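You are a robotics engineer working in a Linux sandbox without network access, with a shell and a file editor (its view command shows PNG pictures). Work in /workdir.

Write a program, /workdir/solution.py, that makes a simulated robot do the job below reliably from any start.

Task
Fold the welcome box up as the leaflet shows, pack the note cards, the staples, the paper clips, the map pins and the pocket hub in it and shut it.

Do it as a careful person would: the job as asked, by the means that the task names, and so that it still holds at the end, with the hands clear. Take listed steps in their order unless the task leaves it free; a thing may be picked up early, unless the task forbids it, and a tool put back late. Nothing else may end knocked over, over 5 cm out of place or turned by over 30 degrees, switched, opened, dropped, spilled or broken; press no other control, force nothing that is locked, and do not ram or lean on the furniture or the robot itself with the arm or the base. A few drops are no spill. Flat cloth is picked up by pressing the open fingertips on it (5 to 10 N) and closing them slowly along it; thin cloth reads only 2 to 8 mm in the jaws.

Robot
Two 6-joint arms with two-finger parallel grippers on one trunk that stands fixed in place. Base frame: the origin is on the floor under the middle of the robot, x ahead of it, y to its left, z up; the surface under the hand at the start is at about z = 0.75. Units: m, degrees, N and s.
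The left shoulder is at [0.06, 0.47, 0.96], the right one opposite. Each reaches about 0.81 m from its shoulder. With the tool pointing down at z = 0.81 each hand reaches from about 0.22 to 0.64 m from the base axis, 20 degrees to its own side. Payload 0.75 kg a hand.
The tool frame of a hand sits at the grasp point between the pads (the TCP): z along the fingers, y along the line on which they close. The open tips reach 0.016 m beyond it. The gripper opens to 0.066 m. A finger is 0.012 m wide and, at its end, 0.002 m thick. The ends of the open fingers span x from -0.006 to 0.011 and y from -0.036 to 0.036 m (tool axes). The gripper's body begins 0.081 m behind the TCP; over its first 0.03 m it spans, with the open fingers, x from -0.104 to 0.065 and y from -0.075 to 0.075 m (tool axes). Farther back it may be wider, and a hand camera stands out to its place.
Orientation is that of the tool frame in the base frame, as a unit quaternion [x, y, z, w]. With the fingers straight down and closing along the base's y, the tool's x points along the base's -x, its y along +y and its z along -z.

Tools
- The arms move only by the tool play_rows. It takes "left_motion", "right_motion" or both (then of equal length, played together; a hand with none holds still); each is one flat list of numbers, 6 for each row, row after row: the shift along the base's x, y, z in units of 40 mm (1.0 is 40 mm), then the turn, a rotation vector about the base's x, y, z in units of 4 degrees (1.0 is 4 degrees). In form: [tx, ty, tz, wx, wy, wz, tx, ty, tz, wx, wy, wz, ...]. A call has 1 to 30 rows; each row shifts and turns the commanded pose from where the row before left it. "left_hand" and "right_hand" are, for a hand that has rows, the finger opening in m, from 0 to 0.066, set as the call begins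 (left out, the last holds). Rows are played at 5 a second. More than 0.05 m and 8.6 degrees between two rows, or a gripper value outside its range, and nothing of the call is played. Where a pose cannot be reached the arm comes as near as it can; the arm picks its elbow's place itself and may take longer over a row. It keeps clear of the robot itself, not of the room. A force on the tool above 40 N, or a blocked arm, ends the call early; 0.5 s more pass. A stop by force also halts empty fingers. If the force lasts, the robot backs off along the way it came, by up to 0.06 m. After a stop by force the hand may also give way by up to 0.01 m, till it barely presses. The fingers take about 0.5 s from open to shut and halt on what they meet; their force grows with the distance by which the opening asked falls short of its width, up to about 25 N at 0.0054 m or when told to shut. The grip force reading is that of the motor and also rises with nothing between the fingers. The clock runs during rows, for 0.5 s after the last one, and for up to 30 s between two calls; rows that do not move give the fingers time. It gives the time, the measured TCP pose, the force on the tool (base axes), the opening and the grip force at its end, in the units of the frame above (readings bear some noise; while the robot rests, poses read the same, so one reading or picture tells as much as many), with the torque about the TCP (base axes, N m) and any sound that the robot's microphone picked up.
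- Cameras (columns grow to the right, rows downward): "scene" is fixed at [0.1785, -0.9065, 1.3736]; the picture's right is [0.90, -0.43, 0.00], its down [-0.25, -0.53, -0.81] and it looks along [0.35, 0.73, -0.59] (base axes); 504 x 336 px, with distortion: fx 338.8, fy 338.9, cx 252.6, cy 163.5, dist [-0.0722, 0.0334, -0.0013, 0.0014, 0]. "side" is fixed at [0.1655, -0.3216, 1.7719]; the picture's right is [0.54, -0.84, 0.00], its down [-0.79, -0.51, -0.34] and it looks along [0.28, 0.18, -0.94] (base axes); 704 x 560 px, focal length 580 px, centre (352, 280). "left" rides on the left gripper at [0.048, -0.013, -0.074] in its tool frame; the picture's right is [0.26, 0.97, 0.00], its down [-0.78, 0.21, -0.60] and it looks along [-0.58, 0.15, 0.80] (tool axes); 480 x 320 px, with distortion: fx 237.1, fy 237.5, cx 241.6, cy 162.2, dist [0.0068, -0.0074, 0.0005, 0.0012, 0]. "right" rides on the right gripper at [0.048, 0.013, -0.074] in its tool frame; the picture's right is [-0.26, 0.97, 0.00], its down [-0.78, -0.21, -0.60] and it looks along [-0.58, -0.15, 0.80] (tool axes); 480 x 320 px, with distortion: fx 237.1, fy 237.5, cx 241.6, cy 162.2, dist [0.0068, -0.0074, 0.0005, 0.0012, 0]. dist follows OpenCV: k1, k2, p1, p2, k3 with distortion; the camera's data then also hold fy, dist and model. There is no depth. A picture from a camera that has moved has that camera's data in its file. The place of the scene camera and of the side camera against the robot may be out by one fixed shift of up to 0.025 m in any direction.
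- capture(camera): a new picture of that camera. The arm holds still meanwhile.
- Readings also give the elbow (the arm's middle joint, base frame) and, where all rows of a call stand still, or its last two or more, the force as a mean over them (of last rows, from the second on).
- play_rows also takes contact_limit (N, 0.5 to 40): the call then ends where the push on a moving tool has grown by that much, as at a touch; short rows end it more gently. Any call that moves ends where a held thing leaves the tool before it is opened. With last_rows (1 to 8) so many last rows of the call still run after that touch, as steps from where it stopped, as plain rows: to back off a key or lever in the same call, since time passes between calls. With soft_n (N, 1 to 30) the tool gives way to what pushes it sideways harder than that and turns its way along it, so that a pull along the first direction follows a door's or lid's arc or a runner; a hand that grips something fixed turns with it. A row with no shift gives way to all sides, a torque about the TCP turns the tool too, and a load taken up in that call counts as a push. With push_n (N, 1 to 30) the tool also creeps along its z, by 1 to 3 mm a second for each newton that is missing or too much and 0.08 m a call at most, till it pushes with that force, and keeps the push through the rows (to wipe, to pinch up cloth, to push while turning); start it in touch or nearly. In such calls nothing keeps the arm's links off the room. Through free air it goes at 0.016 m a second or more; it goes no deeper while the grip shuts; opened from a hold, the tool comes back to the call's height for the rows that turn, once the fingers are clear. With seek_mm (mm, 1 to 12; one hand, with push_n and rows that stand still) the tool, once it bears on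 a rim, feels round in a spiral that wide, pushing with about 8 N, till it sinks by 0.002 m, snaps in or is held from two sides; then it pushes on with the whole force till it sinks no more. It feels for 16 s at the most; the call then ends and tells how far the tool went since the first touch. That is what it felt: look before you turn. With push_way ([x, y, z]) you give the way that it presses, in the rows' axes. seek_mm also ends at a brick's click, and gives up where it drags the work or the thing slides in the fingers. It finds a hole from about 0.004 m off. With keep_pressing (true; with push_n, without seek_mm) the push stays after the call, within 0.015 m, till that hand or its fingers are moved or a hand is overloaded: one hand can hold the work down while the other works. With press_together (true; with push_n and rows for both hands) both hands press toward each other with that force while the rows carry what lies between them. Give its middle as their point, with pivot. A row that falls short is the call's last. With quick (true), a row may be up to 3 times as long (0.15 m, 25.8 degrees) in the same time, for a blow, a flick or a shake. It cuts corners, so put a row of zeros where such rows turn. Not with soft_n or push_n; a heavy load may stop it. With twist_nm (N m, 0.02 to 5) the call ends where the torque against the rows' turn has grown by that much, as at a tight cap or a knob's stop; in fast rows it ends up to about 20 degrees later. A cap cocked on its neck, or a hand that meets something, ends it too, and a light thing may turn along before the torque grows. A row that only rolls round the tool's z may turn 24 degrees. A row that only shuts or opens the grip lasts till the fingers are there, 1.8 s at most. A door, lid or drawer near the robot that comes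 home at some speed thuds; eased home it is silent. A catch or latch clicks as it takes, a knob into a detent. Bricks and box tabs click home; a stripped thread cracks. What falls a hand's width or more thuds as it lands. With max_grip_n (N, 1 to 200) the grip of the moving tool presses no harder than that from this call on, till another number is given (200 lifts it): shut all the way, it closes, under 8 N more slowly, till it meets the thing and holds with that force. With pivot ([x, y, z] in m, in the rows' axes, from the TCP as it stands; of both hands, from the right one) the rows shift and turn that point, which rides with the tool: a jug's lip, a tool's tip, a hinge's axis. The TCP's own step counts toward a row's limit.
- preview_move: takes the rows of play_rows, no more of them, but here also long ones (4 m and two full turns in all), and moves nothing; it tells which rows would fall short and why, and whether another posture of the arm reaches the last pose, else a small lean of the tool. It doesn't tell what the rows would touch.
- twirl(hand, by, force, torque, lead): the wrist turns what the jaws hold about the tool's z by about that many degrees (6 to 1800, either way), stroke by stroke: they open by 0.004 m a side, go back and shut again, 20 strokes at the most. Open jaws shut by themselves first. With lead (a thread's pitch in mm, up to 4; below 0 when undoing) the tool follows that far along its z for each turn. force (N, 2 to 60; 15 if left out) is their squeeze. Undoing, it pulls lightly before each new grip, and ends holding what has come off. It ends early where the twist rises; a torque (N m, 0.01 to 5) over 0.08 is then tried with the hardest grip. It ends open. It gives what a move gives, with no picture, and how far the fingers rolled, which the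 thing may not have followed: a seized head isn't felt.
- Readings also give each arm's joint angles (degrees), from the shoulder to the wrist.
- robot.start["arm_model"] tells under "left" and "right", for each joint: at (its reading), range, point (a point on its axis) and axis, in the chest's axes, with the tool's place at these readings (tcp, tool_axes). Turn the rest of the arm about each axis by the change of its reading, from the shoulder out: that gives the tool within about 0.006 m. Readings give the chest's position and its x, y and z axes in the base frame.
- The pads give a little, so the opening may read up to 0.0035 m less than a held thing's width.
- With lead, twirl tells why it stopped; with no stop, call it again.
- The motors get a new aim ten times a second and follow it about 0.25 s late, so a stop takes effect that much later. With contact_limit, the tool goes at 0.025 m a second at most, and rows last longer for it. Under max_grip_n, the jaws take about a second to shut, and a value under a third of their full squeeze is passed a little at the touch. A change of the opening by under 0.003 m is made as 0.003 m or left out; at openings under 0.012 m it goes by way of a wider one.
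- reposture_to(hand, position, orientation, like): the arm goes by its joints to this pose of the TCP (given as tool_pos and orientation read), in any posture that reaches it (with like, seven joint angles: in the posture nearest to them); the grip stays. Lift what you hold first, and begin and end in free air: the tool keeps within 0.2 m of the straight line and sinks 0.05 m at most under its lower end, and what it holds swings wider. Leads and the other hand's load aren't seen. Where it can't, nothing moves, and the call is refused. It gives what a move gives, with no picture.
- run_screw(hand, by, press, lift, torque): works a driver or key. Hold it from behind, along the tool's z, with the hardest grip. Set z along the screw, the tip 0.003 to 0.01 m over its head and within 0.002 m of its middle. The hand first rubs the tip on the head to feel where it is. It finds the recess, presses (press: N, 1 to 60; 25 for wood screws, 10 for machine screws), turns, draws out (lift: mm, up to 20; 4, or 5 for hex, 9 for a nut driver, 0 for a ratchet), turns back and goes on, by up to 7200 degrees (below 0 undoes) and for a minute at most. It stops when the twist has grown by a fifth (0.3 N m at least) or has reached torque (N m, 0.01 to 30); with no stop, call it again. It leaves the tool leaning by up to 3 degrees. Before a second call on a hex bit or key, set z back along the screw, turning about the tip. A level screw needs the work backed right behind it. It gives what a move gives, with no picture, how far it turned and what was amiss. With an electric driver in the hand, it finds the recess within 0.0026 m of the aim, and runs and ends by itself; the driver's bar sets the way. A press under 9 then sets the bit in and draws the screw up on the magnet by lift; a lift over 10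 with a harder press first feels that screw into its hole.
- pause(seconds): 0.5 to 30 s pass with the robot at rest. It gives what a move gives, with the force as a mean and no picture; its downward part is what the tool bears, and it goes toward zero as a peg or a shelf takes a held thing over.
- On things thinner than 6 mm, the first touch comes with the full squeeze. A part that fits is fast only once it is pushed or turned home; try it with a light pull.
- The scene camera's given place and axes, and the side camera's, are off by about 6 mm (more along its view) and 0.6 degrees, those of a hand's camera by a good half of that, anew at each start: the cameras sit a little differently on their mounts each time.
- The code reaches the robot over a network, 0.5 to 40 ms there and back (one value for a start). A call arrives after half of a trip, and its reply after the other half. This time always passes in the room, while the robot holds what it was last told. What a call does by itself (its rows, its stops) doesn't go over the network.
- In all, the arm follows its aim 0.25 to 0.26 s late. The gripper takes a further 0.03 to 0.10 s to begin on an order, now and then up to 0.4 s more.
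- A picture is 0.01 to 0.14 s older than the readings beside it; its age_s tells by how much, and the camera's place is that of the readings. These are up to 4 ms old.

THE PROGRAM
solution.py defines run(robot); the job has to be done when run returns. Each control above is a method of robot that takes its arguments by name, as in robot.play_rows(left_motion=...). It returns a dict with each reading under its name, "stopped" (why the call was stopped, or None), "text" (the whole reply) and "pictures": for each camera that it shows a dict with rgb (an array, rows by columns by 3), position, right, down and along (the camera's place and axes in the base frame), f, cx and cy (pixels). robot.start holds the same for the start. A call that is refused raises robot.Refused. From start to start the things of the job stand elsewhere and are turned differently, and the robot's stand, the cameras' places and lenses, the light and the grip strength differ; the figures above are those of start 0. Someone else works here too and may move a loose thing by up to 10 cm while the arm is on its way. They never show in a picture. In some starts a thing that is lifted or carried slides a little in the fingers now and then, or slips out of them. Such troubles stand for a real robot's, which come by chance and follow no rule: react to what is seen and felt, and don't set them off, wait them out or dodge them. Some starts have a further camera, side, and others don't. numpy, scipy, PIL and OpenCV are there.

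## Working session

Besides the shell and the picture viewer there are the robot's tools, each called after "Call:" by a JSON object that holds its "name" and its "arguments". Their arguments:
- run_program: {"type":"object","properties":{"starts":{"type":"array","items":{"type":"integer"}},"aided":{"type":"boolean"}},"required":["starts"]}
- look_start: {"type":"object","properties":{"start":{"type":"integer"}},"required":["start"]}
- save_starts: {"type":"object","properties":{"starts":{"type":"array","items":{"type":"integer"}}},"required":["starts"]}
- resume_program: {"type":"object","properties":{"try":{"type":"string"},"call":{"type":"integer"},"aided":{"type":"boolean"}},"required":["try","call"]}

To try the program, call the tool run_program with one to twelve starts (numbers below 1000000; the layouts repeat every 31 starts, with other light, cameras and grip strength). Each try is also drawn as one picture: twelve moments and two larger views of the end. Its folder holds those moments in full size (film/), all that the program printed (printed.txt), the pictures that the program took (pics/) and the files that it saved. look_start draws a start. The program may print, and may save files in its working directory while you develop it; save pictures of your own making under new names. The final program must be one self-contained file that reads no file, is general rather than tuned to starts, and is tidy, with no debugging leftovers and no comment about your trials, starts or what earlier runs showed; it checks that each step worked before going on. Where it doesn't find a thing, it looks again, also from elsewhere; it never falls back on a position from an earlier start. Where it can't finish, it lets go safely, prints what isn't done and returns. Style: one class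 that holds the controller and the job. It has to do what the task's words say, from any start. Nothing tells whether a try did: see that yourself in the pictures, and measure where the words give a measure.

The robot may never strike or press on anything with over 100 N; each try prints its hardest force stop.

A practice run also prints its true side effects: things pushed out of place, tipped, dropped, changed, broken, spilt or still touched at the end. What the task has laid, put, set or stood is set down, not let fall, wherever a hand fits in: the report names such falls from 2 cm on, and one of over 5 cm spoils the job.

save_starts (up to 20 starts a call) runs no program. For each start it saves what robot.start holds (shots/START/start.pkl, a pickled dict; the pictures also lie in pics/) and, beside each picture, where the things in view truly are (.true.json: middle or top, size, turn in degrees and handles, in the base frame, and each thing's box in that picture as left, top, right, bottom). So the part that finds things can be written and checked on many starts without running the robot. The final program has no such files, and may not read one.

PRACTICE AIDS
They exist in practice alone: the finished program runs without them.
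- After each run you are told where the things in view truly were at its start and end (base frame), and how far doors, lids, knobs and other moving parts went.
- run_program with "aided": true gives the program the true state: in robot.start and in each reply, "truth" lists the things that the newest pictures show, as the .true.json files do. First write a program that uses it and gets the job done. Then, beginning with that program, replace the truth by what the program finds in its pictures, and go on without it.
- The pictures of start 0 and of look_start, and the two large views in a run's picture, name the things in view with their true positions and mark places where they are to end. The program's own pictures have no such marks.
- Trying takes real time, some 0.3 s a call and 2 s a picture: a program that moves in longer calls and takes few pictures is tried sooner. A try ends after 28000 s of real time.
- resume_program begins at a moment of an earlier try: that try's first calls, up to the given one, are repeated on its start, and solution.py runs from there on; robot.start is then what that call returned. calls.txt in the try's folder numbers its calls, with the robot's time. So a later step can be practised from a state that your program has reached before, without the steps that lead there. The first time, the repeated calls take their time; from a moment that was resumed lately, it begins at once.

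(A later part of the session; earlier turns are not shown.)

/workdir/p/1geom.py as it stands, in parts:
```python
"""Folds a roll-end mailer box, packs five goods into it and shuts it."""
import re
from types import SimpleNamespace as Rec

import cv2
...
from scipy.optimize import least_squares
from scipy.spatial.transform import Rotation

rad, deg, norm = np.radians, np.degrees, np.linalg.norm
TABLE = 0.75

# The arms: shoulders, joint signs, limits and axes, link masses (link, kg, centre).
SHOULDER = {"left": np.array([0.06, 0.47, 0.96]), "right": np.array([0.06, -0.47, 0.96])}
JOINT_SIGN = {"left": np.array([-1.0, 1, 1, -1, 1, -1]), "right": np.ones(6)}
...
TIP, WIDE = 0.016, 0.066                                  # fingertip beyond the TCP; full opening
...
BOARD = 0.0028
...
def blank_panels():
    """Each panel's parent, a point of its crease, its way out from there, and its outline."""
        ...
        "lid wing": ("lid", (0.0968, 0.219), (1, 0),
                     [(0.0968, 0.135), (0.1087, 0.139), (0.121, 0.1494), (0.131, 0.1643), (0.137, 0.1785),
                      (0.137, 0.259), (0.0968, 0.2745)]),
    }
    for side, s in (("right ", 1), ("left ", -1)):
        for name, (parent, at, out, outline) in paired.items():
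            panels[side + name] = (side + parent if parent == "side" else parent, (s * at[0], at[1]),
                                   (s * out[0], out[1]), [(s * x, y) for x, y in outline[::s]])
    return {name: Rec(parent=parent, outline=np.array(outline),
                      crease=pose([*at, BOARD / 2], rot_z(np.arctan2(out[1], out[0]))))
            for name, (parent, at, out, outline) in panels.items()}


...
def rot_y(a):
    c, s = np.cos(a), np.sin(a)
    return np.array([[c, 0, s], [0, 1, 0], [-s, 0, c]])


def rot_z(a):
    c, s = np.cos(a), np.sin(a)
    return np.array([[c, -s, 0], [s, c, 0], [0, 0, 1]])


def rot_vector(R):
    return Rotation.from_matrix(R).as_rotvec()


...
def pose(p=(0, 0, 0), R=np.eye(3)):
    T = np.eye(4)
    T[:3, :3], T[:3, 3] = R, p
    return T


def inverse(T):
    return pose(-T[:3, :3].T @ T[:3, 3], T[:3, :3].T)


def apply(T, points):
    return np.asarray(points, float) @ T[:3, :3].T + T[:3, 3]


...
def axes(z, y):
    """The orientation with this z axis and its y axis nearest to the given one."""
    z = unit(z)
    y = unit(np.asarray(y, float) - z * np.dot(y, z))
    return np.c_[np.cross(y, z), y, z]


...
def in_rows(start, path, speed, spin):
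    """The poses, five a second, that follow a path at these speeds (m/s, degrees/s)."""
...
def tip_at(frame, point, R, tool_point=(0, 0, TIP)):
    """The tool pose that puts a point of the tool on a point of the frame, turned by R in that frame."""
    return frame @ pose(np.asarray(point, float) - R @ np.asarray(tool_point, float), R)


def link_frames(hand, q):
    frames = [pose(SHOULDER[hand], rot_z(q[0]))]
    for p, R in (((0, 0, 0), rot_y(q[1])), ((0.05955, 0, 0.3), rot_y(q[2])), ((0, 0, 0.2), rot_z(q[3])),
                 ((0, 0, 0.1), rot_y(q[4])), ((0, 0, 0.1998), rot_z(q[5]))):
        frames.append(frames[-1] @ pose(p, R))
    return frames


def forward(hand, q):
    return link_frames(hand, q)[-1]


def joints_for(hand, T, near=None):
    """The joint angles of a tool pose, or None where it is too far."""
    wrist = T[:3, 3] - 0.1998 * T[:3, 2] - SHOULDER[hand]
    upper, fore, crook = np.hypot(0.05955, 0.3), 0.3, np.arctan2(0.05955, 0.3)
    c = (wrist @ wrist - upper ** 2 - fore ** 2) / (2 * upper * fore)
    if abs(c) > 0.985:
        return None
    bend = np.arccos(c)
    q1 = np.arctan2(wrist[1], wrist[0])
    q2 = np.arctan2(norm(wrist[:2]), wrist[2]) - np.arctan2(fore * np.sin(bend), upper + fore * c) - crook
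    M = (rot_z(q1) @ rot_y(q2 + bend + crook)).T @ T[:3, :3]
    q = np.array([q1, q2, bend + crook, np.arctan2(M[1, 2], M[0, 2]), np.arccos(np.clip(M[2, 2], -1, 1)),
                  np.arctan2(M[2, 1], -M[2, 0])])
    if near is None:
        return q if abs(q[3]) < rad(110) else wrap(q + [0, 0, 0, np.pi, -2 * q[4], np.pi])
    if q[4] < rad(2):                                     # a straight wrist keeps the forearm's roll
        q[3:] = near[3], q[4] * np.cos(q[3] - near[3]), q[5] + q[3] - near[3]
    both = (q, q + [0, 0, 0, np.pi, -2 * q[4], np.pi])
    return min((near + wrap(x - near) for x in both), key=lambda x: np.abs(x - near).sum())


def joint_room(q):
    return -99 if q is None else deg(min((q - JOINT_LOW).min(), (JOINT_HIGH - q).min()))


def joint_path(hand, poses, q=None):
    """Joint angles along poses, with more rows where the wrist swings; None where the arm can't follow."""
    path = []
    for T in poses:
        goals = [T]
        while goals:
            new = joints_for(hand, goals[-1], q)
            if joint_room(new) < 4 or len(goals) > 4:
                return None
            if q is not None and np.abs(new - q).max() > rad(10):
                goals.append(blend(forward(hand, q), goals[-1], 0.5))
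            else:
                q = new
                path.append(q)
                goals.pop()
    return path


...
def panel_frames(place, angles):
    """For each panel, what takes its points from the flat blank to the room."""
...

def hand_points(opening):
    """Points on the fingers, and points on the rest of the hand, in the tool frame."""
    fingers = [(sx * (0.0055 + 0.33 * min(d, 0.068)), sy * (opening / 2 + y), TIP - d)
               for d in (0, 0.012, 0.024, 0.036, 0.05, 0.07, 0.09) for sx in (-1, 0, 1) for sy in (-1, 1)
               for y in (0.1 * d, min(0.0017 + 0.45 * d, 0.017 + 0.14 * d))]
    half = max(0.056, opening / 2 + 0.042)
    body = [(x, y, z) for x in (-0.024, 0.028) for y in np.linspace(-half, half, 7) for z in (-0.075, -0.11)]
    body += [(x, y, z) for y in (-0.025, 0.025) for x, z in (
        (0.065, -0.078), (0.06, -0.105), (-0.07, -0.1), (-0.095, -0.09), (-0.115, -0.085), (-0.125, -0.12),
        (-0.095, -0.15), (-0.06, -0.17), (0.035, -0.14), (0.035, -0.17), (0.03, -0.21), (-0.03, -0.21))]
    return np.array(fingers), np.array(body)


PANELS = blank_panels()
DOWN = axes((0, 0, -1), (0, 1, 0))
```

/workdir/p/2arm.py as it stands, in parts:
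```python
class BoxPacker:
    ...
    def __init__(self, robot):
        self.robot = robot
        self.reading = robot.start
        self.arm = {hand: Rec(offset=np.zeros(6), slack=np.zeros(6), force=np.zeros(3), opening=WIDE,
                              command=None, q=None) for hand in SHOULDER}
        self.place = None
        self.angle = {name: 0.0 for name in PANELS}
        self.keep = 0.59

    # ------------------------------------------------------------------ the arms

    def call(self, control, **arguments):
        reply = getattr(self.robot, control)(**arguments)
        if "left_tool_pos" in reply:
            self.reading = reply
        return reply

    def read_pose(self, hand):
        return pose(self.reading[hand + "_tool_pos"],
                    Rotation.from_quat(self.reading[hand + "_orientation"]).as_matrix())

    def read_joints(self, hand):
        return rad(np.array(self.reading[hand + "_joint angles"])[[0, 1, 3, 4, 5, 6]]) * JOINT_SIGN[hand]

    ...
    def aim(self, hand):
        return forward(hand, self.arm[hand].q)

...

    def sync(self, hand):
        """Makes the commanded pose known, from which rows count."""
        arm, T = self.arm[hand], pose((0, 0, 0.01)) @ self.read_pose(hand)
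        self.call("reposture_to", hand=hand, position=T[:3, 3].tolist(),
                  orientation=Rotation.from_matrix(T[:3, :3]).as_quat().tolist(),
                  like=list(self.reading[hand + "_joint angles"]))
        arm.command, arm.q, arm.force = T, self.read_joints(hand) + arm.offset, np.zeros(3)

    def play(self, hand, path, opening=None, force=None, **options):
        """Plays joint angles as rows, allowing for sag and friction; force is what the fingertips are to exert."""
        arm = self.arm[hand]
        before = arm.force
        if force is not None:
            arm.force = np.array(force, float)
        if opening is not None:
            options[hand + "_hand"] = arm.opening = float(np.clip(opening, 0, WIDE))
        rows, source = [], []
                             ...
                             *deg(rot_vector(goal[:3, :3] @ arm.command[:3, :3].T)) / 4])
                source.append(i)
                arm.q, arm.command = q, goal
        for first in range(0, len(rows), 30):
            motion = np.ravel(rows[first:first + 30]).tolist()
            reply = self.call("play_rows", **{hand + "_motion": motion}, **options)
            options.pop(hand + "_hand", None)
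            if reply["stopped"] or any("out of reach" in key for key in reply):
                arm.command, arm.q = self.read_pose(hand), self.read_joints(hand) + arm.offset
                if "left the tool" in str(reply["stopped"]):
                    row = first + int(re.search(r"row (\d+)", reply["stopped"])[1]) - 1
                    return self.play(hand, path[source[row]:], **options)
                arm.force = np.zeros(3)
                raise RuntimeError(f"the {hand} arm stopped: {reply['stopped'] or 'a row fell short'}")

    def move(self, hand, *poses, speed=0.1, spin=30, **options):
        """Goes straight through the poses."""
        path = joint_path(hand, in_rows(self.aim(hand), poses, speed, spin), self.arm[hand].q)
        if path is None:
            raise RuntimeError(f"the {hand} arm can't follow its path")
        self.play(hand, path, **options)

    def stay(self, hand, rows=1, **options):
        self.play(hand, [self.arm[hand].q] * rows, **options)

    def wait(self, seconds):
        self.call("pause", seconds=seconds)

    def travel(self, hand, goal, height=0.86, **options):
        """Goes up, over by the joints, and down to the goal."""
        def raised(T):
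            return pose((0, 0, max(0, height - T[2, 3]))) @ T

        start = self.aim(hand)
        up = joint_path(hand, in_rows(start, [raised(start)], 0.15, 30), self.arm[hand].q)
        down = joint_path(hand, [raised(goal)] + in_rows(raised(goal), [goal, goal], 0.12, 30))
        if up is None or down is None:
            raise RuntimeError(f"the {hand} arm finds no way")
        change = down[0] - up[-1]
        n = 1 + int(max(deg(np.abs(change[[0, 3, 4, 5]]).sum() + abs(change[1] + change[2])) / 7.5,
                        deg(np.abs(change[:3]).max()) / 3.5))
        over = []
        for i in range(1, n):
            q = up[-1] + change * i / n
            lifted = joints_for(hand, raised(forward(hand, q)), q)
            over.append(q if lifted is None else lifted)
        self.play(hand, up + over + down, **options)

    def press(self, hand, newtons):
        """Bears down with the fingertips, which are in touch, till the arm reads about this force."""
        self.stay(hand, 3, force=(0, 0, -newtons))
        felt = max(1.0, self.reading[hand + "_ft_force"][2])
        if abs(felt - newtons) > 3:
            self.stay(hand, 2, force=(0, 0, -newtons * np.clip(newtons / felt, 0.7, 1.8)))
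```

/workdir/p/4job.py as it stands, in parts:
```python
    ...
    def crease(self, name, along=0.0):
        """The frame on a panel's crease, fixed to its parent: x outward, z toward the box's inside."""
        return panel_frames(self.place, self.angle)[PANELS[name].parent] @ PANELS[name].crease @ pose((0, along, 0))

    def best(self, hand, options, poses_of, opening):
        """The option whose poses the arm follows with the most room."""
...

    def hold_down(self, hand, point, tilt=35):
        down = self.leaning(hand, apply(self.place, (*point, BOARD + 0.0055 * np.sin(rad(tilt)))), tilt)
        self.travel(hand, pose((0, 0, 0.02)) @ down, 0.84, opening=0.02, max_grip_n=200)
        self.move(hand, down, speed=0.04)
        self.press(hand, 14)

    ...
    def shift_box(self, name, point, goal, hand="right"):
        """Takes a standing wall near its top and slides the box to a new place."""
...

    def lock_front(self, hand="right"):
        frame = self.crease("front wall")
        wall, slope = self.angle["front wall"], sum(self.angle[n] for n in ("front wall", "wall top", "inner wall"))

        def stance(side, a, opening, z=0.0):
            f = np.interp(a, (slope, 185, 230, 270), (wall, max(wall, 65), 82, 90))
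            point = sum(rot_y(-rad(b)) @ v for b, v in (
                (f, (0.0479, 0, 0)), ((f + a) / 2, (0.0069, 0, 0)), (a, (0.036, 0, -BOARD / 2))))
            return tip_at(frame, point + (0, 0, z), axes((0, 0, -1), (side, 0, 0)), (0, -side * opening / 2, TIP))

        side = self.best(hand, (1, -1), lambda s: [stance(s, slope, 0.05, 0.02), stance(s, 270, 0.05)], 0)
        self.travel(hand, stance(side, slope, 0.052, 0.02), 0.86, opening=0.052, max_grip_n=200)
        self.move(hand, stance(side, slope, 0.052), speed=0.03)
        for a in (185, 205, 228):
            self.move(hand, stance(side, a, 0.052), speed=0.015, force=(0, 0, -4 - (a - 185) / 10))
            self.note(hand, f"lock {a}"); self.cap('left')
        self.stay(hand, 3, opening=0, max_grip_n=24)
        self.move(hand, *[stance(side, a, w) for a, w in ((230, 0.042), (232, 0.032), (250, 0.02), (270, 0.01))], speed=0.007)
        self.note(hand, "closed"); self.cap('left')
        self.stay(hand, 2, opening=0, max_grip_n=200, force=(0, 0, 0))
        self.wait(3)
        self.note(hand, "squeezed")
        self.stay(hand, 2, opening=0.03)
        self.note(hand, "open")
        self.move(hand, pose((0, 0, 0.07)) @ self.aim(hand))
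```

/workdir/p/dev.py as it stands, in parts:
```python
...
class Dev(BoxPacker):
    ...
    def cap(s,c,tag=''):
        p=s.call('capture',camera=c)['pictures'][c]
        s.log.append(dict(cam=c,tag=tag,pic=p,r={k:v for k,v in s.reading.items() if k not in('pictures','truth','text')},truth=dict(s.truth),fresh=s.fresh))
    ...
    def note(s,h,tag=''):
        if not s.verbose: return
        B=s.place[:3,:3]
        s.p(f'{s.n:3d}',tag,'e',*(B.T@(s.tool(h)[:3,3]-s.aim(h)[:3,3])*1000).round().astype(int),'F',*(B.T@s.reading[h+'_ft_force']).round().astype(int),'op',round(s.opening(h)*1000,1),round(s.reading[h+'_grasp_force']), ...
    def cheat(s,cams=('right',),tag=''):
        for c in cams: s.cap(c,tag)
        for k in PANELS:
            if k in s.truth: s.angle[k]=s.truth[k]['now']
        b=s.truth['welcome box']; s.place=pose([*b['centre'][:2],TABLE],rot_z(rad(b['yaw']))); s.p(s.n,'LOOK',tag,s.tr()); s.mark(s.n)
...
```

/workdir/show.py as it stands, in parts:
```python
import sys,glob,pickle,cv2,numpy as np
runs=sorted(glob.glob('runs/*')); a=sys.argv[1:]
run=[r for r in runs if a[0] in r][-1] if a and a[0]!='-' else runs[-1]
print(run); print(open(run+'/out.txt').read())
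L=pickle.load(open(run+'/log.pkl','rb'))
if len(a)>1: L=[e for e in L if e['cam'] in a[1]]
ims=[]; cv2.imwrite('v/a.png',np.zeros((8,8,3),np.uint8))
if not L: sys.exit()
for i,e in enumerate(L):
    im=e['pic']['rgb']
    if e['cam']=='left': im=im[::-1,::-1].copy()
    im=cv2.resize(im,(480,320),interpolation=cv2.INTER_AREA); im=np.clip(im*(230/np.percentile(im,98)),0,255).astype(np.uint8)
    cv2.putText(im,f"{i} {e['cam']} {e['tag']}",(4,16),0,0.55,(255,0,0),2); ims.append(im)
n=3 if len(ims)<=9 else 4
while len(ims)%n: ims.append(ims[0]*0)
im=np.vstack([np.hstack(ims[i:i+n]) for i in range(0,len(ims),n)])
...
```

View /workdir/v/a.png

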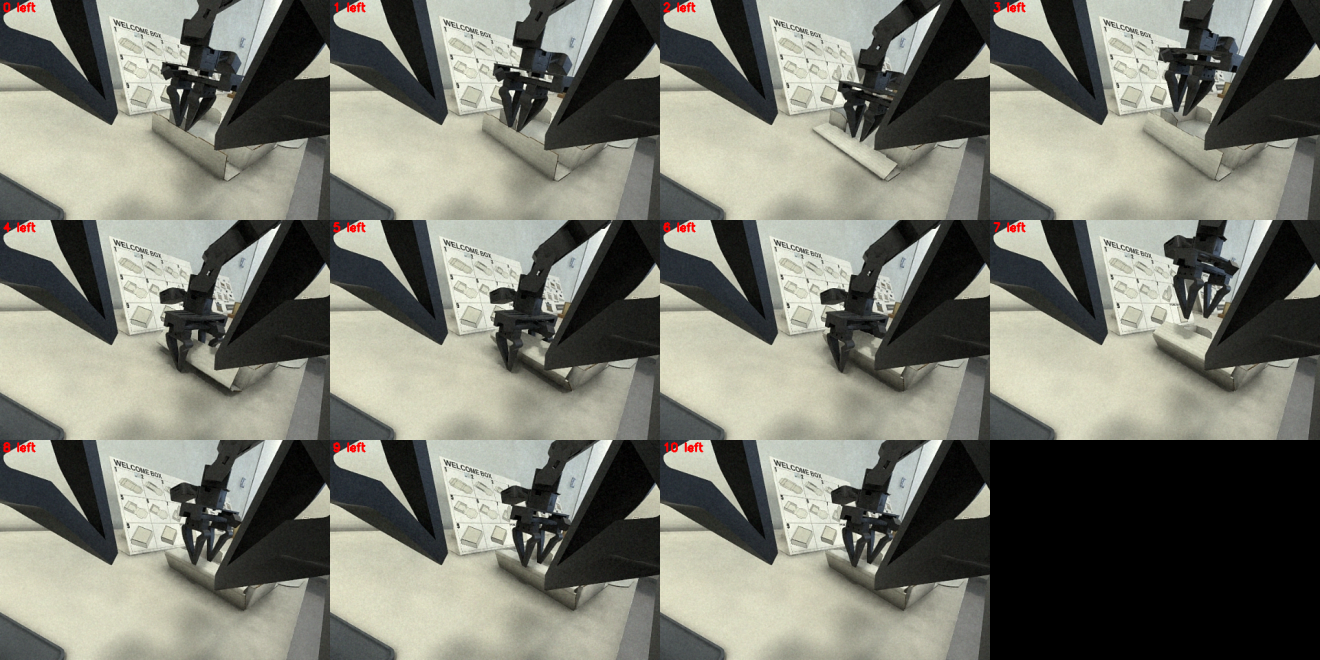

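```bash
cd /workdir
python3 - <<'E'
s=open('p/4job.py').read()
a=s.index('    def lock_front(')
s=s[:a]+'''    def lock_front(self, hand="left"):
        """One finger pushes the front wall upright; the other folds the inner wall down against it."""
        def stance(way, x, z, tilt, opening):
            R = rot_y(rad(tilt)) @ axes((0, 0, -1), (way.side, 0, 0)) @ rot_y(rad(way.lean))
            return tip_at(self.crease("front wall", way.along), (x, 0, z), R, (0, way.side * opening / 2, TIP))

        wall = rad(self.angle["front wall"])
        start = (0.05 * np.cos(wall) + 0.004, 0.05 * np.sin(wall) - 0.012, 45, WIDE)
        steps = [(0.012, 0.036, 45, WIDE), (0.003, 0.038, 35, WIDE), (0.002, 0.036, 18, 0.046), (0.002, 0.034, 0, 0.036),
                 (0.002, 0.026, 0, 0.026), (0.002, 0.019, 0, 0.016), (0.002, 0.016, -2, 0.008)]
        ways = [Rec(side=side, lean=lean, along=along) for side in (1, -1) for lean in (0, 20, -20, 35, -35) for along in (0,)]
        way = self.best(hand, ways, lambda w: [stance(w, *step) for step in [start] + steps], WIDE)
        self.p(way)
        self.travel(hand, stance(way, *start) @ pose((0, 0, -0.04)), 0.88, opening=WIDE, max_grip_n=200)
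        self.move(hand, stance(way, *start), speed=0.05)
        for step in steps:
            self.move(hand, stance(way, *step), speed=0.02, spin=14, opening=step[3], max_grip_n=24)
            self.note(hand, f"lock {step}"); self.cap('right')
        self.stay(hand, 2, opening=0, max_grip_n=200)
        self.wait(3)
        self.note(hand, "squeezed"); self.cap('right')
        self.stay(hand, 2, opening=0.03)
        self.note(hand, "open")
        self.move(hand, self.aim(hand) @ pose((0, 0, -0.07)))
'''
s=s.replace('def hold_down(self, hand, point, tilt=35):','def hold_down(self, hand, point, tilt=35, newtons=14):').replace('self.press(hand, 14)','self.press(hand, newtons)')
open('p/4job.py','w').write(s)
E
cat > p/x.py <<'E'
STATE=('037_start29',315)
def job(d):
    d.shift_box('right side',0.02,pose((0.40,-0.18,TABLE),rot_z(rad(165)))); d.cheat(('left',))
    d.hold_down('right',(-0.02,0.03),35,20); d.cheat(('left',))
    d.lock_front(); d.cheat(('left','right'))
E
./mk
cat > t7.py <<'E'
exec(open('p/1geom.py').read())
from scipy.spatial.distance import cdist
place=pose((0.40,-0.18,TABLE),rot_z(rad(165)))
P=np.vstack(hand_points(0.04))
p=apply(place,(-0.02,0.03,BOARD+.005)); o=p-SHOULDER['right']
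T=tip_at(pose(),p,rot_z(np.arctan2(o[1],o[0]))@rot_y(-rad(35))@DOWN)
for side in (1,-1):
  for lean in (0,20,-20,35,-35):
    out=[]
    for x,z,tilt,op in [(0.035,.027,45,WIDE),(0.003, 0.038, 35, WIDE), (0.002, 0.036, 18, 0.046), (0.002, 0.034, 0, 0.036),(0.002, 0.016, -2, 0.008)]:
        R = rot_y(rad(tilt)) @ axes((0, 0, -1), (side, 0, 0)) @ rot_y(rad(lean))
        S=tip_at(place@PANELS['front wall'].crease, (x, 0, z), R, (0, side * op / 2, TIP))
        out.append(f"{cdist(apply(S,P),apply(T,P)).min()*1000:.0f}/{joint_room(joints_for('left',S)):.0f}")
    print(side,lean,*out)
E
python3 t7.py
```

```text
1 0 90/8 47/-99 18/-99 11/-99 16/-99
1 20 90/-99 46/-99 26/-99 14/-99 15/-99
1 -20 89/20 52/15 37/5 27/-99 33/-99
1 35 89/-99 47/-99 19/-99 25/-99 34/-99
1 -35 88/22 52/19 46/13 33/-3 36/-1
-1 0 90/3 47/-99 19/-99 12/-99 16/-99
-1 20 89/0 52/15 34/5 25/-99 32/-99
-1 -20 90/-99 46/-99 23/-99 12/-99 15/-99
-1 35 88/22 52/19 46/13 31/-3 37/-1
-1 -35 89/-99 46/-99 21/-99 24/-99 38/-99
```

```bash
cd /workdir && cat > t7.py <<'E'
exec(open('p/1geom.py').read())
from scipy.spatial.distance import cdist
place=pose((0.40,-0.175,TABLE),rot_z(rad(160)))
P=np.vstack(hand_points(0.04))
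p=apply(place,(-0.025,0.045,BOARD+.005)); o=p-SHOULDER['right']
T=tip_at(pose(),p,rot_z(np.arctan2(o[1],o[0]))@rot_y(-rad(42))@DOWN); print(deg(joints_for('right',T)))
for along in (0,.025):
 for side in (1,-1):
  for lean in (-20*side,-35*side):
    out=[]
    for x,z,tilt,op in [(0.035,.027,45,WIDE),(0.003, 0.038, 35, WIDE), (0.002, 0.036, 18, 0.046), (0.002, 0.034, 0, 0.036),(0.002, 0.016, -2, 0.008)]:
        R = rot_y(rad(tilt)) @ axes((0, 0, -1), (side, 0, 0)) @ rot_y(rad(lean))
        S=tip_at(place@PANELS['front wall'].crease, (x, along, z), R, (0, side * op / 2, TIP))
        out.append(f"{cdist(apply(S,P),apply(T,P)).min()*1000:.0f}/{joint_room(joints_for('left',S)):.0f}")
    q=joints_for('left',S)
    print(along,side,lean,*out,None if q is None else deg(q).round())
E
python3 t7.py; python3 -c "
import pickle;s=pickle.load(open('shots/0/start.pkl','rb'));print([j['range'] for j in s['arm_model']['left']['joints']] if 'joints' in s['arm_model']['left'] else s['arm_model']['left'])"
```

```text
[ 35.04637138  26.22682496 135.35220697   0.         -23.57903192
   0.        ]
0 1 -20 111/18 75/14 54/6 40/-99 49/-99 None
0 1 -35 110/22 74/19 67/14 54/2 60/3 [-65.  67.  38.  32.  54. -59.]
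0 -1 20 111/3 75/14 52/6 37/-99 46/-99 None
0 -1 35 110/22 74/19 65/14 53/2 60/3 [-65.  67.  38.  32.  54. 121.]
0.025 1 -20 111/22 74/19 68/13 55/-99 62/-99 None
0.025 1 -35 110/25 73/22 74/18 59/9 61/9 [-67.  61.  50.  35.  50. -65.]
0.025 -1 20 111/10 74/17 66/13 52/-99 62/-99 None
0.025 -1 35 110/25 73/22 74/18 60/9 61/9 [-67.  61.  50.  35.  50. 115.]
{'at': [50.1, 6.94, 0.0, 82.19, 0.07, 92.14, 49.84], 'range': [[-175.0, 175.0], [-104.0, 70.0], [0.0, 0.0], [2.0, 178.0], [-175.0, 175.0], [-105.0, 126.0], [-175.0, 175.0]], 'point': [[0.06, 0.47, -0.0481], [0.06, 0.47, 0.0], [0.06, 0.47, 0.0], [0.1212, 0.3968, 0.2906], [0.2494, 0.2434, 0.2936], [0.3136, 0.1667, 0.2951], [0.312, 0.1684, 0.1904]], 'axis': [[0.0, 0.0, -1.0], [0.7672, 0.6414, 0.0], [0.0, 0.0, 0.0], [0.7672, 0.6414, 0.0], [-0.6413, 0.7671, -0.0151], [0.7672, 0.6414, -0.0012], [0.0152, -0.0162, 0.9998]], 'slides': [False, False, False, False, False, False, False], 'tcp': [0.3106, 0.1699, 0.0954], 'tool_axes': [[-0.9999, 0.0037, 0.0144], [0.0039, 0.9999, 0.0162], [-0.0144, 0.0162, -0.9998]]}
```

```bash
cd /workdir && sed -i 's/for along in (0,)\]/for along in (0.025,)]/' p/4job.py && cat > p/x.py <<'E'
STATE=('037_start29',315)
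def job(d):
    d.shift_box('right side',0.02,pose((0.40,-0.175,TABLE),rot_z(rad(160)))); d.cheat(('left',))
    d.hold_down('right',(-0.025,0.045),42,20); d.cheat(('left','right'))
    d.lock_front(); d.cheat(('left','right'))
E
./mk
```

```text
(no output)
```

Call:
{"name": "resume_program", "arguments": {"try": "037_start29", "call": 315, "aided": true}}

```text
start 29: the program ran to its end; ended at 703 s after 8 calls; force stops 0; side effects: none; picture: runs/038_start29/film.png
truly, at the start (base frame, m): welcome box middle [0.407, -0.18, 0.751], turned 160.0 degrees; note cards middle [0.367, 0.118, 0.763], turned 119.0 degrees; welcome box inside top [0.406, -0.181, 0.753], turned 160.0 degrees; staples middle [0.456, 0.13, 0.762], turned -156.0 degrees; paper clips middle [0.426, 0.189, 0.764], turned -151.0 degrees; map pins middle [0.545, 0.169, 0.764], turned -158.0 degrees; pocket hub middle [0.514, 0.229, 0.762], turned -152.0 degrees; welcome box right front ear middle [0.326, -0.036, 0.751], turned to -0.0 degrees (shut 90.0, open 0.0); welcome box right side middle [0.289, -0.137, 0.751], turned to 0.0 degrees (shut 90.0, open 0.0); welcome box right back ear middle [0.253, -0.235, 0.751], turned to 0.0 degrees (shut 90.0, open 0.0); welcome box front wall middle [0.443, -0.08, 0.751], turned to -0.0 degrees (shut 90.0, open 0.0); goods tray middle [0.455, 0.161, 0.754], turned 116.0 degrees; welcome box wall top middle [0.452, -0.055, 0.751], turned to -0.0 degrees (shut 90.0, open 0.0); welcome box inner wall middle [0.462, -0.029, 0.751], turned to -0.0 degrees (shut 90.0, open 0.0); welcome box back wall middle [0.37, -0.279, 0.751], turned to -0.0 degrees (shut 90.0, open 0.0); welcome box right lid wing middle [0.226,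 -0.337, 0.751], turned to 0.0 degrees (shut 90.0, open 0.0)
truly, at the end (base frame, m): welcome box middle [0.404, -0.176, 0.752], turned 160.0 degrees; note cards middle [0.367, 0.118, 0.763], turned 119.0 degrees; welcome box inside top [0.403, -0.177, 0.753], turned 160.0 degrees; staples middle [0.456, 0.13, 0.762], turned -156.0 degrees; paper clips middle [0.426, 0.189, 0.764], turned -151.0 degrees; map pins middle [0.545, 0.169, 0.764], turned -158.0 degrees; pocket hub middle [0.514, 0.229, 0.762], turned -152.0 degrees; welcome box right back ear middle [0.303, -0.223, 0.78], turned to 88.3 degrees (shut 90.0, open 0.0); welcome box left back ear middle [0.449, -0.276, 0.778], turned to 87.7 degrees (shut 90.0, open 0.0); welcome box back wall middle [0.368, -0.275, 0.752], turned to -0.2 degrees (shut 90.0, open 0.0); welcome box right side middle [0.305, -0.14, 0.775], turned to 80.9 degrees (shut 90.0, open 0.0); welcome box left side middle [0.501, -0.211, 0.776], turned to 85.7 degrees (shut 90.0, open 0.0); welcome box inner wall middle [0.437, -0.084, 0.81], turned to 72.4 degrees (shut 90.0, open 0.0); welcome box front wall middle [0.437, -0.084, 0.77], turned to 49.7 degrees (shut 90.0, open 0.0); welcome box right front ear middle [0.36, -0.071, 0.78], turned to 79.6 degrees (shut 90.0, open 0.0); welcome box left front ear middle [0.5, -0.127, 0.778], turned to 88.6 degrees (shut 90.0, open 0.0)
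truly, parts that move: welcome box right front ear turns from 90 (shut) to 0 (open) degrees: -0 at the start, -0 to 91.9 on the way, 79.6 at the end; welcome box right side turns from 90 (shut) to 0 (open) degrees: 0 at the start, 0 to 81.8 on the way, 80.9 at the end; welcome box right back ear turns from 90 (shut) to 0 (open) degrees: 0 at the start, 0 to 88.4 on the way, 88.3 at the end; welcome box front wall turns from 90 (shut) to 0 (open) degrees: -0 at the start, -0 to 90.5 on the way, 49.7 at the end; welcome box wall top turns from 90 (shut) to 0 (open) degrees: -0 at the start, -0 to 26.7 on the way, 16.7 at the end; welcome box inner wall turns from 90 (shut) to 0 (open) degrees: -0 at the start, -0 to 140.5 on the way, 72.4 at the end; welcome box back wall turns from 90 (shut) to 0 (open) degrees: -0 at the start, -0.2 to -0 on the way, -0.2 at the end; welcome box right lid wing turns from 90 (shut) to 0 (open) degrees: 0 at the start, 0 to 0.7 on the way, 0.7 at the end
```

```bash
cd /workdir && python3 show.py - left,right
```

```text
runs/038_start29
322 LOOK  box 0.404 -0.176 160  fw=50
323 NOTE right hand out of reach, approached as far as the arm can : row 15 (row 15: the arm can't take that pose from this posture; short by 0.006 m and 2.0 degrees)

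  File "solution.py", line 638, in job
    d.hold_down('right',(-0.025,0.045),42,20); d.cheat(('left','right'))
    ~~~~~~~~~~~^^^^^^^^^^^^^^^^^^^^^^^^^^^^^^
  File "solution.py", line 512, in hold_down
    self.travel(hand, pose((0, 0, 0.02)) @ down, 0.84, opening=0.02, max_grip_n=200)
    ~~~~~~~~~~~^^^^^^^^^^^^^^^^^^^^^^^^^^^^^^^^^^^^^^^^^^^^^^^^^^^^^^^^^^^^^^^^^^^^^
  File "solution.py", line 343, in travel
    self.play(hand, up + over + down, **options)
    ~~~~~~~~~^^^^^^^^^^^^^^^^^^^^^^^^^^^^^^^^^^^
  File "solution.py", line 310, in play
    raise RuntimeError(f"the {hand} arm stopped: {reply['stopped'] or 'a row fell short'}")
RuntimeError: the right arm stopped: a row fell short

real 16 calls 323
```

```bash
cd /workdir && cat t4.py; python3 t4.py >/dev/null; python3 - <<'E'
import json,glob
for f in sorted(glob.glob('shots/11/pics/*.true.json')):
    for t in json.load(open(f)):
        if 'side.true' in f or 'scene' in f:
            if 'leaf' in t['name'] or 'tray' in t['name'] or 'hub' in t['name']: print(f[-22:],t)
E
```

```text
exec(open('src/kin.py').read())
ims=[]
res=0.005
xs=np.arange(0.95,0.0,-res); ys=np.arange(0.55,-0.85,-res)
P=np.stack([*np.meshgrid(xs,ys,indexing='ij'),np.full((len(xs),len(ys)),0.752)],-1)
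for n in range(31):
    s=pickle.load(open(f'shots/{n}/start.pkl','rb'))
    out=[]
    for k in('side','scene'):
        c=Cam(s['pictures'][k]); uv=c.proj(P).astype(np.float32)
        im=cv2.remap(cv2.GaussianBlur(c.rgb,(0,0),0.8),uv[...,0],uv[...,1],cv2.INTER_LINEAR).astype(float); im*=210/np.percentile(im,97); out.append(im)
    im=np.clip(np.where((out[0].sum(2)>out[1].sum(2)*0.7)[...,None],out[0],out[1]),0,255).astype(np.uint8).copy()
    px=lambda x,y:(int((0.55-y)/res),int((0.95-x)/res))
    cv2.circle(im,px(0.06,0.47),int(0.7/res),(255,0,0),1); cv2.circle(im,px(0.06,-0.47),int(0.4/res),(0,0,255),1)
    cv2.putText(im,str(n),(3,14),0,0.5,(255,0,0),2); ims.append(im)
while len(ims)%6: ims.append(ims[0]*0)
cv2.imwrite('v/b.png',np.vstack([np.hstack(ims[i:i+6]) for i in range(0,len(ims),6)])[...,::-1])Traceback (most recent call last):
  File "<stdin>", line 5, in <module>
TypeError: string indices must be integers, not 'str'
```

View /workdir/v/b.png

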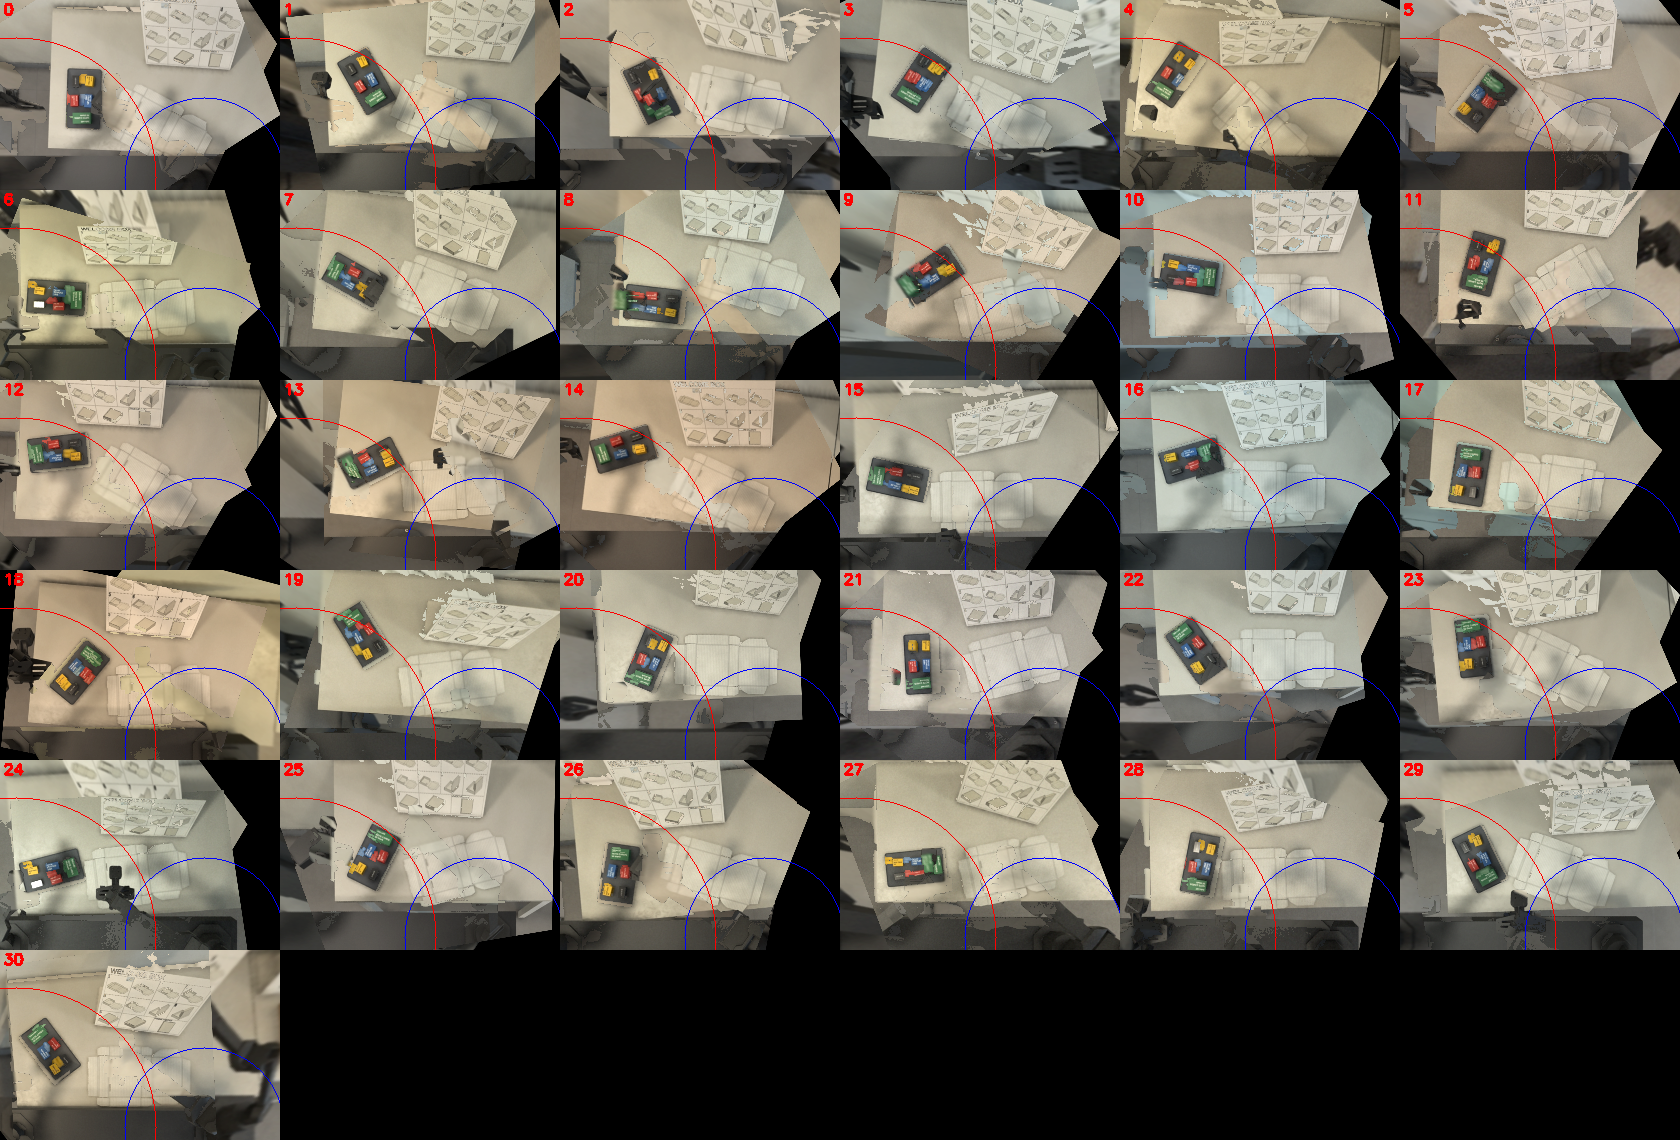

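```bash
cd /workdir && ls shots/11/pics; python3 - <<'E'
import json,glob
j=json.load(open(glob.glob('shots/11/pics/*scene*.true.json')[0])); print(j.keys())
for k,v in j.items():
    if isinstance(v,list):
        print([t['name'] for t in v])
        for t in v:
            if any(w in t['name'] for w in ('leaf','tray','hub')): print(t)
    else: print(k,v)
E
```

```text
000_left.json
000_left.png
000_left.true.json
000_right.json
000_right.png
000_right.true.json
000_scene.json
000_scene.png
000_scene.true.json
000_side.json
000_side.png
000_side.true.json
dict_keys(['time_s', 'things'])
time_s 0.0
['welcome box', 'note cards', 'welcome box inside', 'staples', 'paper clips', 'map pins', 'pocket hub', 'welcome box back wall', 'welcome box lid', 'welcome box left lid wing', 'welcome box left back ear', 'welcome box lid flap', 'welcome box left side', 'welcome box right lid wing', 'welcome box right back ear', 'goods tray']
{'name': 'pocket hub', 'centre': [0.664, 0.15, 0.762], 'size': [0.056, 0.034, 0.017], 'yaw': 167.0, 'tilt': 0, 'foot_top_z': [0.754, 0.771], 'box': [166, 194, 180, 208]}
{'name': 'goods tray', 'centre': [0.575, 0.137, 0.754], 'size': [0.17, 0.3, 0.008], 'yaw': 75.0, 'tilt': 0, 'foot_top_z': [0.75, 0.758], 'box': [155, 178, 223, 251]}
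```

View /workdir/start0/pics/000_scene.png

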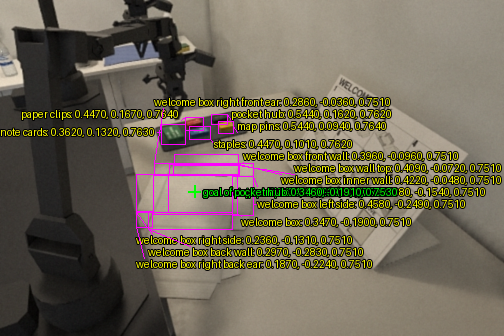

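```bash
cd /workdir
python3 - <<'E'
s=open('p/1geom.py').read()
s=s.replace('''    if q[4] < rad(2):                                     # a straight wrist keeps the forearm's roll
        q[3:] = near[3], q[4] * np.cos(q[3] - near[3]), q[5] + q[3] - near[3]
''','')
s=s.replace("if joint_room(new) < 4 or len(goals) > 4:","if joint_room(new) < 4 or abs(new[4]) < rad(7) or len(goals) > 4:")
s=s.replace('''PANELS = blank_panels()
''','''def arm_points(hand, q, opening):
    """Points on the fingers, and points on the rest of the hand and the forearm, in the room."""
    frames = link_frames(hand, q)
    fingers, body = (apply(frames[5], points) for points in hand_points(round(opening, 3)))
    forearm = [(x, y, z) for z in (0, 0.06, 0.12, 0.18, 0.24, 0.29) for x, y in ((0.03, 0), (-0.02, 0.04), (-0.02, -0.04))]
    return fingers, np.vstack([body, apply(frames[2], forearm)])


def outside(points, low, high):
    """How far points lie outside a box with these corners; below zero inside it."""
    over = np.maximum(np.asarray(low) - points, points - np.asarray(high))
    return norm(np.maximum(over, 0), axis=-1) + np.minimum(over.max(-1), 0)


class Trouble(Exception):
    """A step can't be done or didn't work."""


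PANELS = blank_panels()
''')
s=s.replace("def hand_points(opening):","@lru_cache(None)\ndef hand_points(opening):").replace("import re\n","import re\nfrom functools import lru_cache\n")
s=s.replace("from scipy.spatial.transform","from scipy.spatial.distance import cdist\nfrom scipy.spatial.transform")
s=s.replace('''def rot_vector(R):
    return Rotation.from_matrix(R).as_rotvec()''','''def rot_vector(R):
    return cv2.Rodrigues(np.array(R, float))[0].ravel()''')
open('p/1geom.py','w').write(s)

s=open('p/2arm.py').read()
s=s.replace('RuntimeError','Trouble')
a=s.index('    def sync('); b=s.index('    def play(')
s=s[:a]+'''    def reposture(self, hand, q):
        """Goes by the joints; this also makes the commanded pose known, from which rows count."""
        arm = self.arm[hand]
        T = forward(hand, q - arm.offset)
        reply = self.call("reposture_to", hand=hand, position=T[:3, 3].tolist(),
                          orientation=Rotation.from_matrix(T[:3, :3]).as_quat().tolist(),
                          like=np.insert(deg((q - arm.offset) * JOINT_SIGN[hand]), 2, 0).tolist())
        if reply["stopped"]:
            self.settle(hand)
            raise Trouble(f"the {hand} arm stopped: {reply['stopped']}")
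        arm.command, arm.q, arm.force = T, q, np.zeros(3)

    def settle(self, hand):
        """After a stop the command is where the arm has got to."""
        arm = self.arm[hand]
        arm.command, arm.q = self.read_pose(hand), self.read_joints(hand) + arm.offset

    def sync(self, hand):
        q = self.read_joints(hand) + self.arm[hand].offset
        self.reposture(hand, q - rad([0, 1.5, 0, 0, 0, 0]))

'''+s[b:]
s=s.replace('''                arm.command, arm.q = self.read_pose(hand), self.read_joints(hand) + arm.offset
                if "left''','''                self.settle(hand)
                if "left''')
a=s.index('    def travel('); b=s.index('    def press(')
s=s[:a]+'''    def room(self, hand, path, opening, others=None, free=False):
        """The least clearance along a path; with free, the fingers are to stay off the box and the table too."""
        parts = [arm_points(hand, q, opening) for q in path[::max(1, len(path) // 10)] + path[-1:]]
        fingers, body = (np.vstack(part) for part in zip(*parts))
        whole = np.vstack([fingers, body])
        loose = whole if free else body
        gaps = [np.maximum(whole[:, 0] - 0.198, whole[:, 2] - 0.865).min(),       # the robot's stand
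                (self.far_room(whole) + 0.7 * (whole[:, 2] - TABLE)).min(),
                loose[:, 2].min() - TABLE - 0.004]
        if self.tray is not None:
            gaps.append(outside(apply(inverse(self.tray), whole), -TRAY - (0, 0, 1), TRAY + (0, 0, 0.018)).min() - 0.004)
        if self.place is not None:
            for name, frame in panel_frames(self.place, self.angle).items():
                gaps.append(outside(apply(inverse(frame), loose), *PANELS[name].extent).min() - 0.007)
        if others is None:
            others = self.arm_cloud(OTHER[hand])
        if len(others):
            gaps.append(cdist(whole, others).min() - 0.03)
        return min(gaps)

    def arm_cloud(self, hand, q=None):
        return np.vstack(arm_points(hand, self.arm[hand].q if q is None else q, self.arm[hand].opening))[::2]

    def far_room(self, points):
        """How far points are from the part of the table that isn't known to be free."""
        return np.interp(points[:, 1], *self.far_limit) - points[:, 0]

    def route(self, hand, goal, height, opening):
        """Joint angles up to a height, over, and down to the goal; None where something is in the way."""
        def raised(T):
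            return pose((0, 0, max(0, height - T[2, 3]))) @ T

        start = self.aim(hand)
        up = joint_path(hand, in_rows(start, [raised(start)], 0.15, 30), self.arm[hand].q) or [self.arm[hand].q]
        down = joint_path(hand, [goal] + in_rows(goal, [goal, raised(goal)], 0.12, 30)) or joint_path(hand, [goal])
        if down is None:
            return None
        change = down[-1] - up[-1]
        n = 1 + int(max(deg(np.abs(change[[0, 3, 4, 5]]).sum() + abs(change[1] + change[2])) / 7.5,
                        deg(np.abs(change[:3]).max()) / 3.5))
        over = [up[-1] + change * i / n for i in range(n + 1)]
        if up[-1][4] * down[-1][4] > 0:
            lifted = [joints_for(hand, raised(forward(hand, q)), q) for q in over]
            if all(joint_room(q) > 2 and q[4] * np.sign(up[-1][4]) > rad(7) for q in lifted):
                over = lifted
        least = min(0, self.room(hand, up[-1:], opening, free=True), self.room(hand, down[-1:], opening, free=True))
        return (up, over, down[::-1]) if self.room(hand, over, opening, free=True) >= least - 1e-4 else None

    def travel(self, hand, goal, height=0.84, **options):
        opening = options.get("opening", self.arm[hand].opening)
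        for more in (0, 0.04, 0.08, 0.14):
            route = self.route(hand, goal, height + more, opening)
            if route:
                break
        else:
            raise Trouble(f"the {hand} arm finds no way")
        up, over, down = route
        if up[-1][4] * down[0][4] > 0:
            self.play(hand, up + over[1:-1] + down, **options)
        else:                                             # rows can't pass through the straight wrist
            self.play(hand, up, **options)
            self.reposture(hand, down[0])
            self.play(hand, down)

'''+s[b:]
s=s.replace("        self.keep = 0.59\n","        self.keep = 0.59\n        self.tray = None\n        self.far_limit = ([0], [0.6])\n")
open('p/2arm.py','w').write(s)
s=open('p/1geom.py').read()
s=s.replace('''outline=np.array(outline),
''','''outline=np.array(outline),
                      extent=((*np.min(outline, 0), 0), (*np.max(outline, 0), BOARD)),
''').replace("TABLE = 0.75\n",'TABLE = 0.75\nTRAY = np.array([0.085, 0.15, 0.008])                     # half width, half length, height\nOTHER = {"left": "right", "right": "left"}\n')
open('p/1geom.py','w').write(s)
s=open('p/4job.py').read().replace('RuntimeError','Trouble'); open('p/4job.py','w').write(s)
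E
cat > p/x.py <<'E'
STATE=('038_start29',322)
def job(d):
    d.hold_down('right',(-0.025,0.045),42,20); d.cheat(('left','right'))
    d.lock_front(); d.cheat(('left','right'))
E
./mk
```

```text
(no output)
```

Call:
{"name": "resume_program", "arguments": {"try": "038_start29", "call": 322, "aided": true}}

```text
start 29: the program ran to its end; ended at 706 s after 7 calls; force stops 0; side effects: kit box is still touched; picture: runs/039_start29/film.png
truly, at the start (base frame, m): welcome box middle [0.407, -0.18, 0.751], turned 160.0 degrees; note cards middle [0.367, 0.118, 0.763], turned 119.0 degrees; welcome box inside top [0.406, -0.181, 0.753], turned 160.0 degrees; staples middle [0.456, 0.13, 0.762], turned -156.0 degrees; paper clips middle [0.426, 0.189, 0.764], turned -151.0 degrees; map pins middle [0.545, 0.169, 0.764], turned -158.0 degrees; pocket hub middle [0.514, 0.229, 0.762], turned -152.0 degrees; welcome box right front ear middle [0.326, -0.036, 0.751], turned to -0.0 degrees (shut 90.0, open 0.0); welcome box right side middle [0.289, -0.137, 0.751], turned to 0.0 degrees (shut 90.0, open 0.0); welcome box right back ear middle [0.253, -0.235, 0.751], turned to 0.0 degrees (shut 90.0, open 0.0); welcome box front wall middle [0.443, -0.08, 0.751], turned to -0.0 degrees (shut 90.0, open 0.0); goods tray middle [0.455, 0.161, 0.754], turned 116.0 degrees; welcome box wall top middle [0.452, -0.055, 0.751], turned to -0.0 degrees (shut 90.0, open 0.0); welcome box inner wall middle [0.462, -0.029, 0.751], turned to -0.0 degrees (shut 90.0, open 0.0); welcome box back wall middle [0.37, -0.279, 0.751], turned to -0.0 degrees (shut 90.0, open 0.0); welcome box right lid wing middle [0.226, -0.337, 0.751], turned to 0.0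 degrees (shut 90.0, open 0.0)
truly, at the end (base frame, m): welcome box middle [0.407, -0.173, 0.751], turned 160.0 degrees; note cards middle [0.367, 0.118, 0.763], turned 119.0 degrees; welcome box inside top [0.407, -0.175, 0.753], turned 160.0 degrees; staples middle [0.456, 0.13, 0.762], turned -156.0 degrees; paper clips middle [0.426, 0.189, 0.764], turned -151.0 degrees; map pins middle [0.545, 0.169, 0.764], turned -158.0 degrees; pocket hub middle [0.514, 0.229, 0.762], turned -152.0 degrees; welcome box back wall middle [0.371, -0.273, 0.751], turned to 0.0 degrees (shut 90.0, open 0.0); welcome box left back ear middle [0.452, -0.274, 0.777], turned to 87.7 degrees (shut 90.0, open 0.0); welcome box right back ear middle [0.306, -0.221, 0.779], turned to 88.3 degrees (shut 90.0, open 0.0); welcome box left side middle [0.504, -0.208, 0.776], turned to 85.7 degrees (shut 90.0, open 0.0); welcome box right side middle [0.308, -0.137, 0.775], turned to 80.9 degrees (shut 90.0, open 0.0); welcome box left front ear middle [0.504, -0.124, 0.778], turned to 88.5 degrees (shut 90.0, open 0.0); welcome box front wall middle [0.44, -0.082, 0.77], turned to 49.7 degrees (shut 90.0, open 0.0); welcome box lid middle [0.337, -0.367, 0.751], turned to -0.0 degrees (shut 90.0, open 0.0); welcome box right front ear middle [0.363, -0.069, 0.78], turned to 79.6 degrees (shut 90.0, open 0.0)
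truly, parts that move: welcome box right front ear turns from 90 (shut) to 0 (open) degrees: -0 at the start, -0 to 79.6 on the way, 79.6 at the end; welcome box right side turns from 90 (shut) to 0 (open) degrees: 0 at the start, 0 to 80.9 on the way, 80.9 at the end; welcome box right back ear turns from 90 (shut) to 0 (open) degrees: 0 at the start, 0 to 88.3 on the way, 88.3 at the end; welcome box front wall turns from 90 (shut) to 0 (open) degrees: -0 at the start, -0 to 51 on the way, 49.7 at the end; welcome box wall top turns from 90 (shut) to 0 (open) degrees: -0 at the start, -0 to 16.7 on the way, 16.7 at the end; welcome box inner wall turns from 90 (shut) to 0 (open) degrees: -0 at the start, -0 to 72.4 on the way, 72.4 at the end; welcome box back wall turns from 90 (shut) to 0 (open) degrees: -0 at the start, -0.2 to -0 on the way, 0 at the end; welcome box right lid wing turns from 90 (shut) to 0 (open) degrees: 0 at the start, 0 to 0.7 on the way, 0.7 at the end
```

```bash
cd /workdir && python3 show.py - left,right
```

```text
runs/039_start29
329 LOOK  box 0.407 -0.173 160 
Traceback (most recent call last):
  File "solution.py", line 712, in run
    try: job(d)
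         ~~~^^^
  File "solution.py", line 719, in job
    d.lock_front(); d.cheat(('left','right'))
    ~~~~~~~~~~~~^^
  File "solution.py", line 646, in lock_front
    way = self.best(hand, ways, lambda w: [stance(w, *step) for step in [start] + steps], WIDE)
  File "solution.py", line 450, in best
    raise Trouble(f"the {hand} hand can't get there")
<run_path>.Trouble: the left hand can't get there

real 7 calls 329
```

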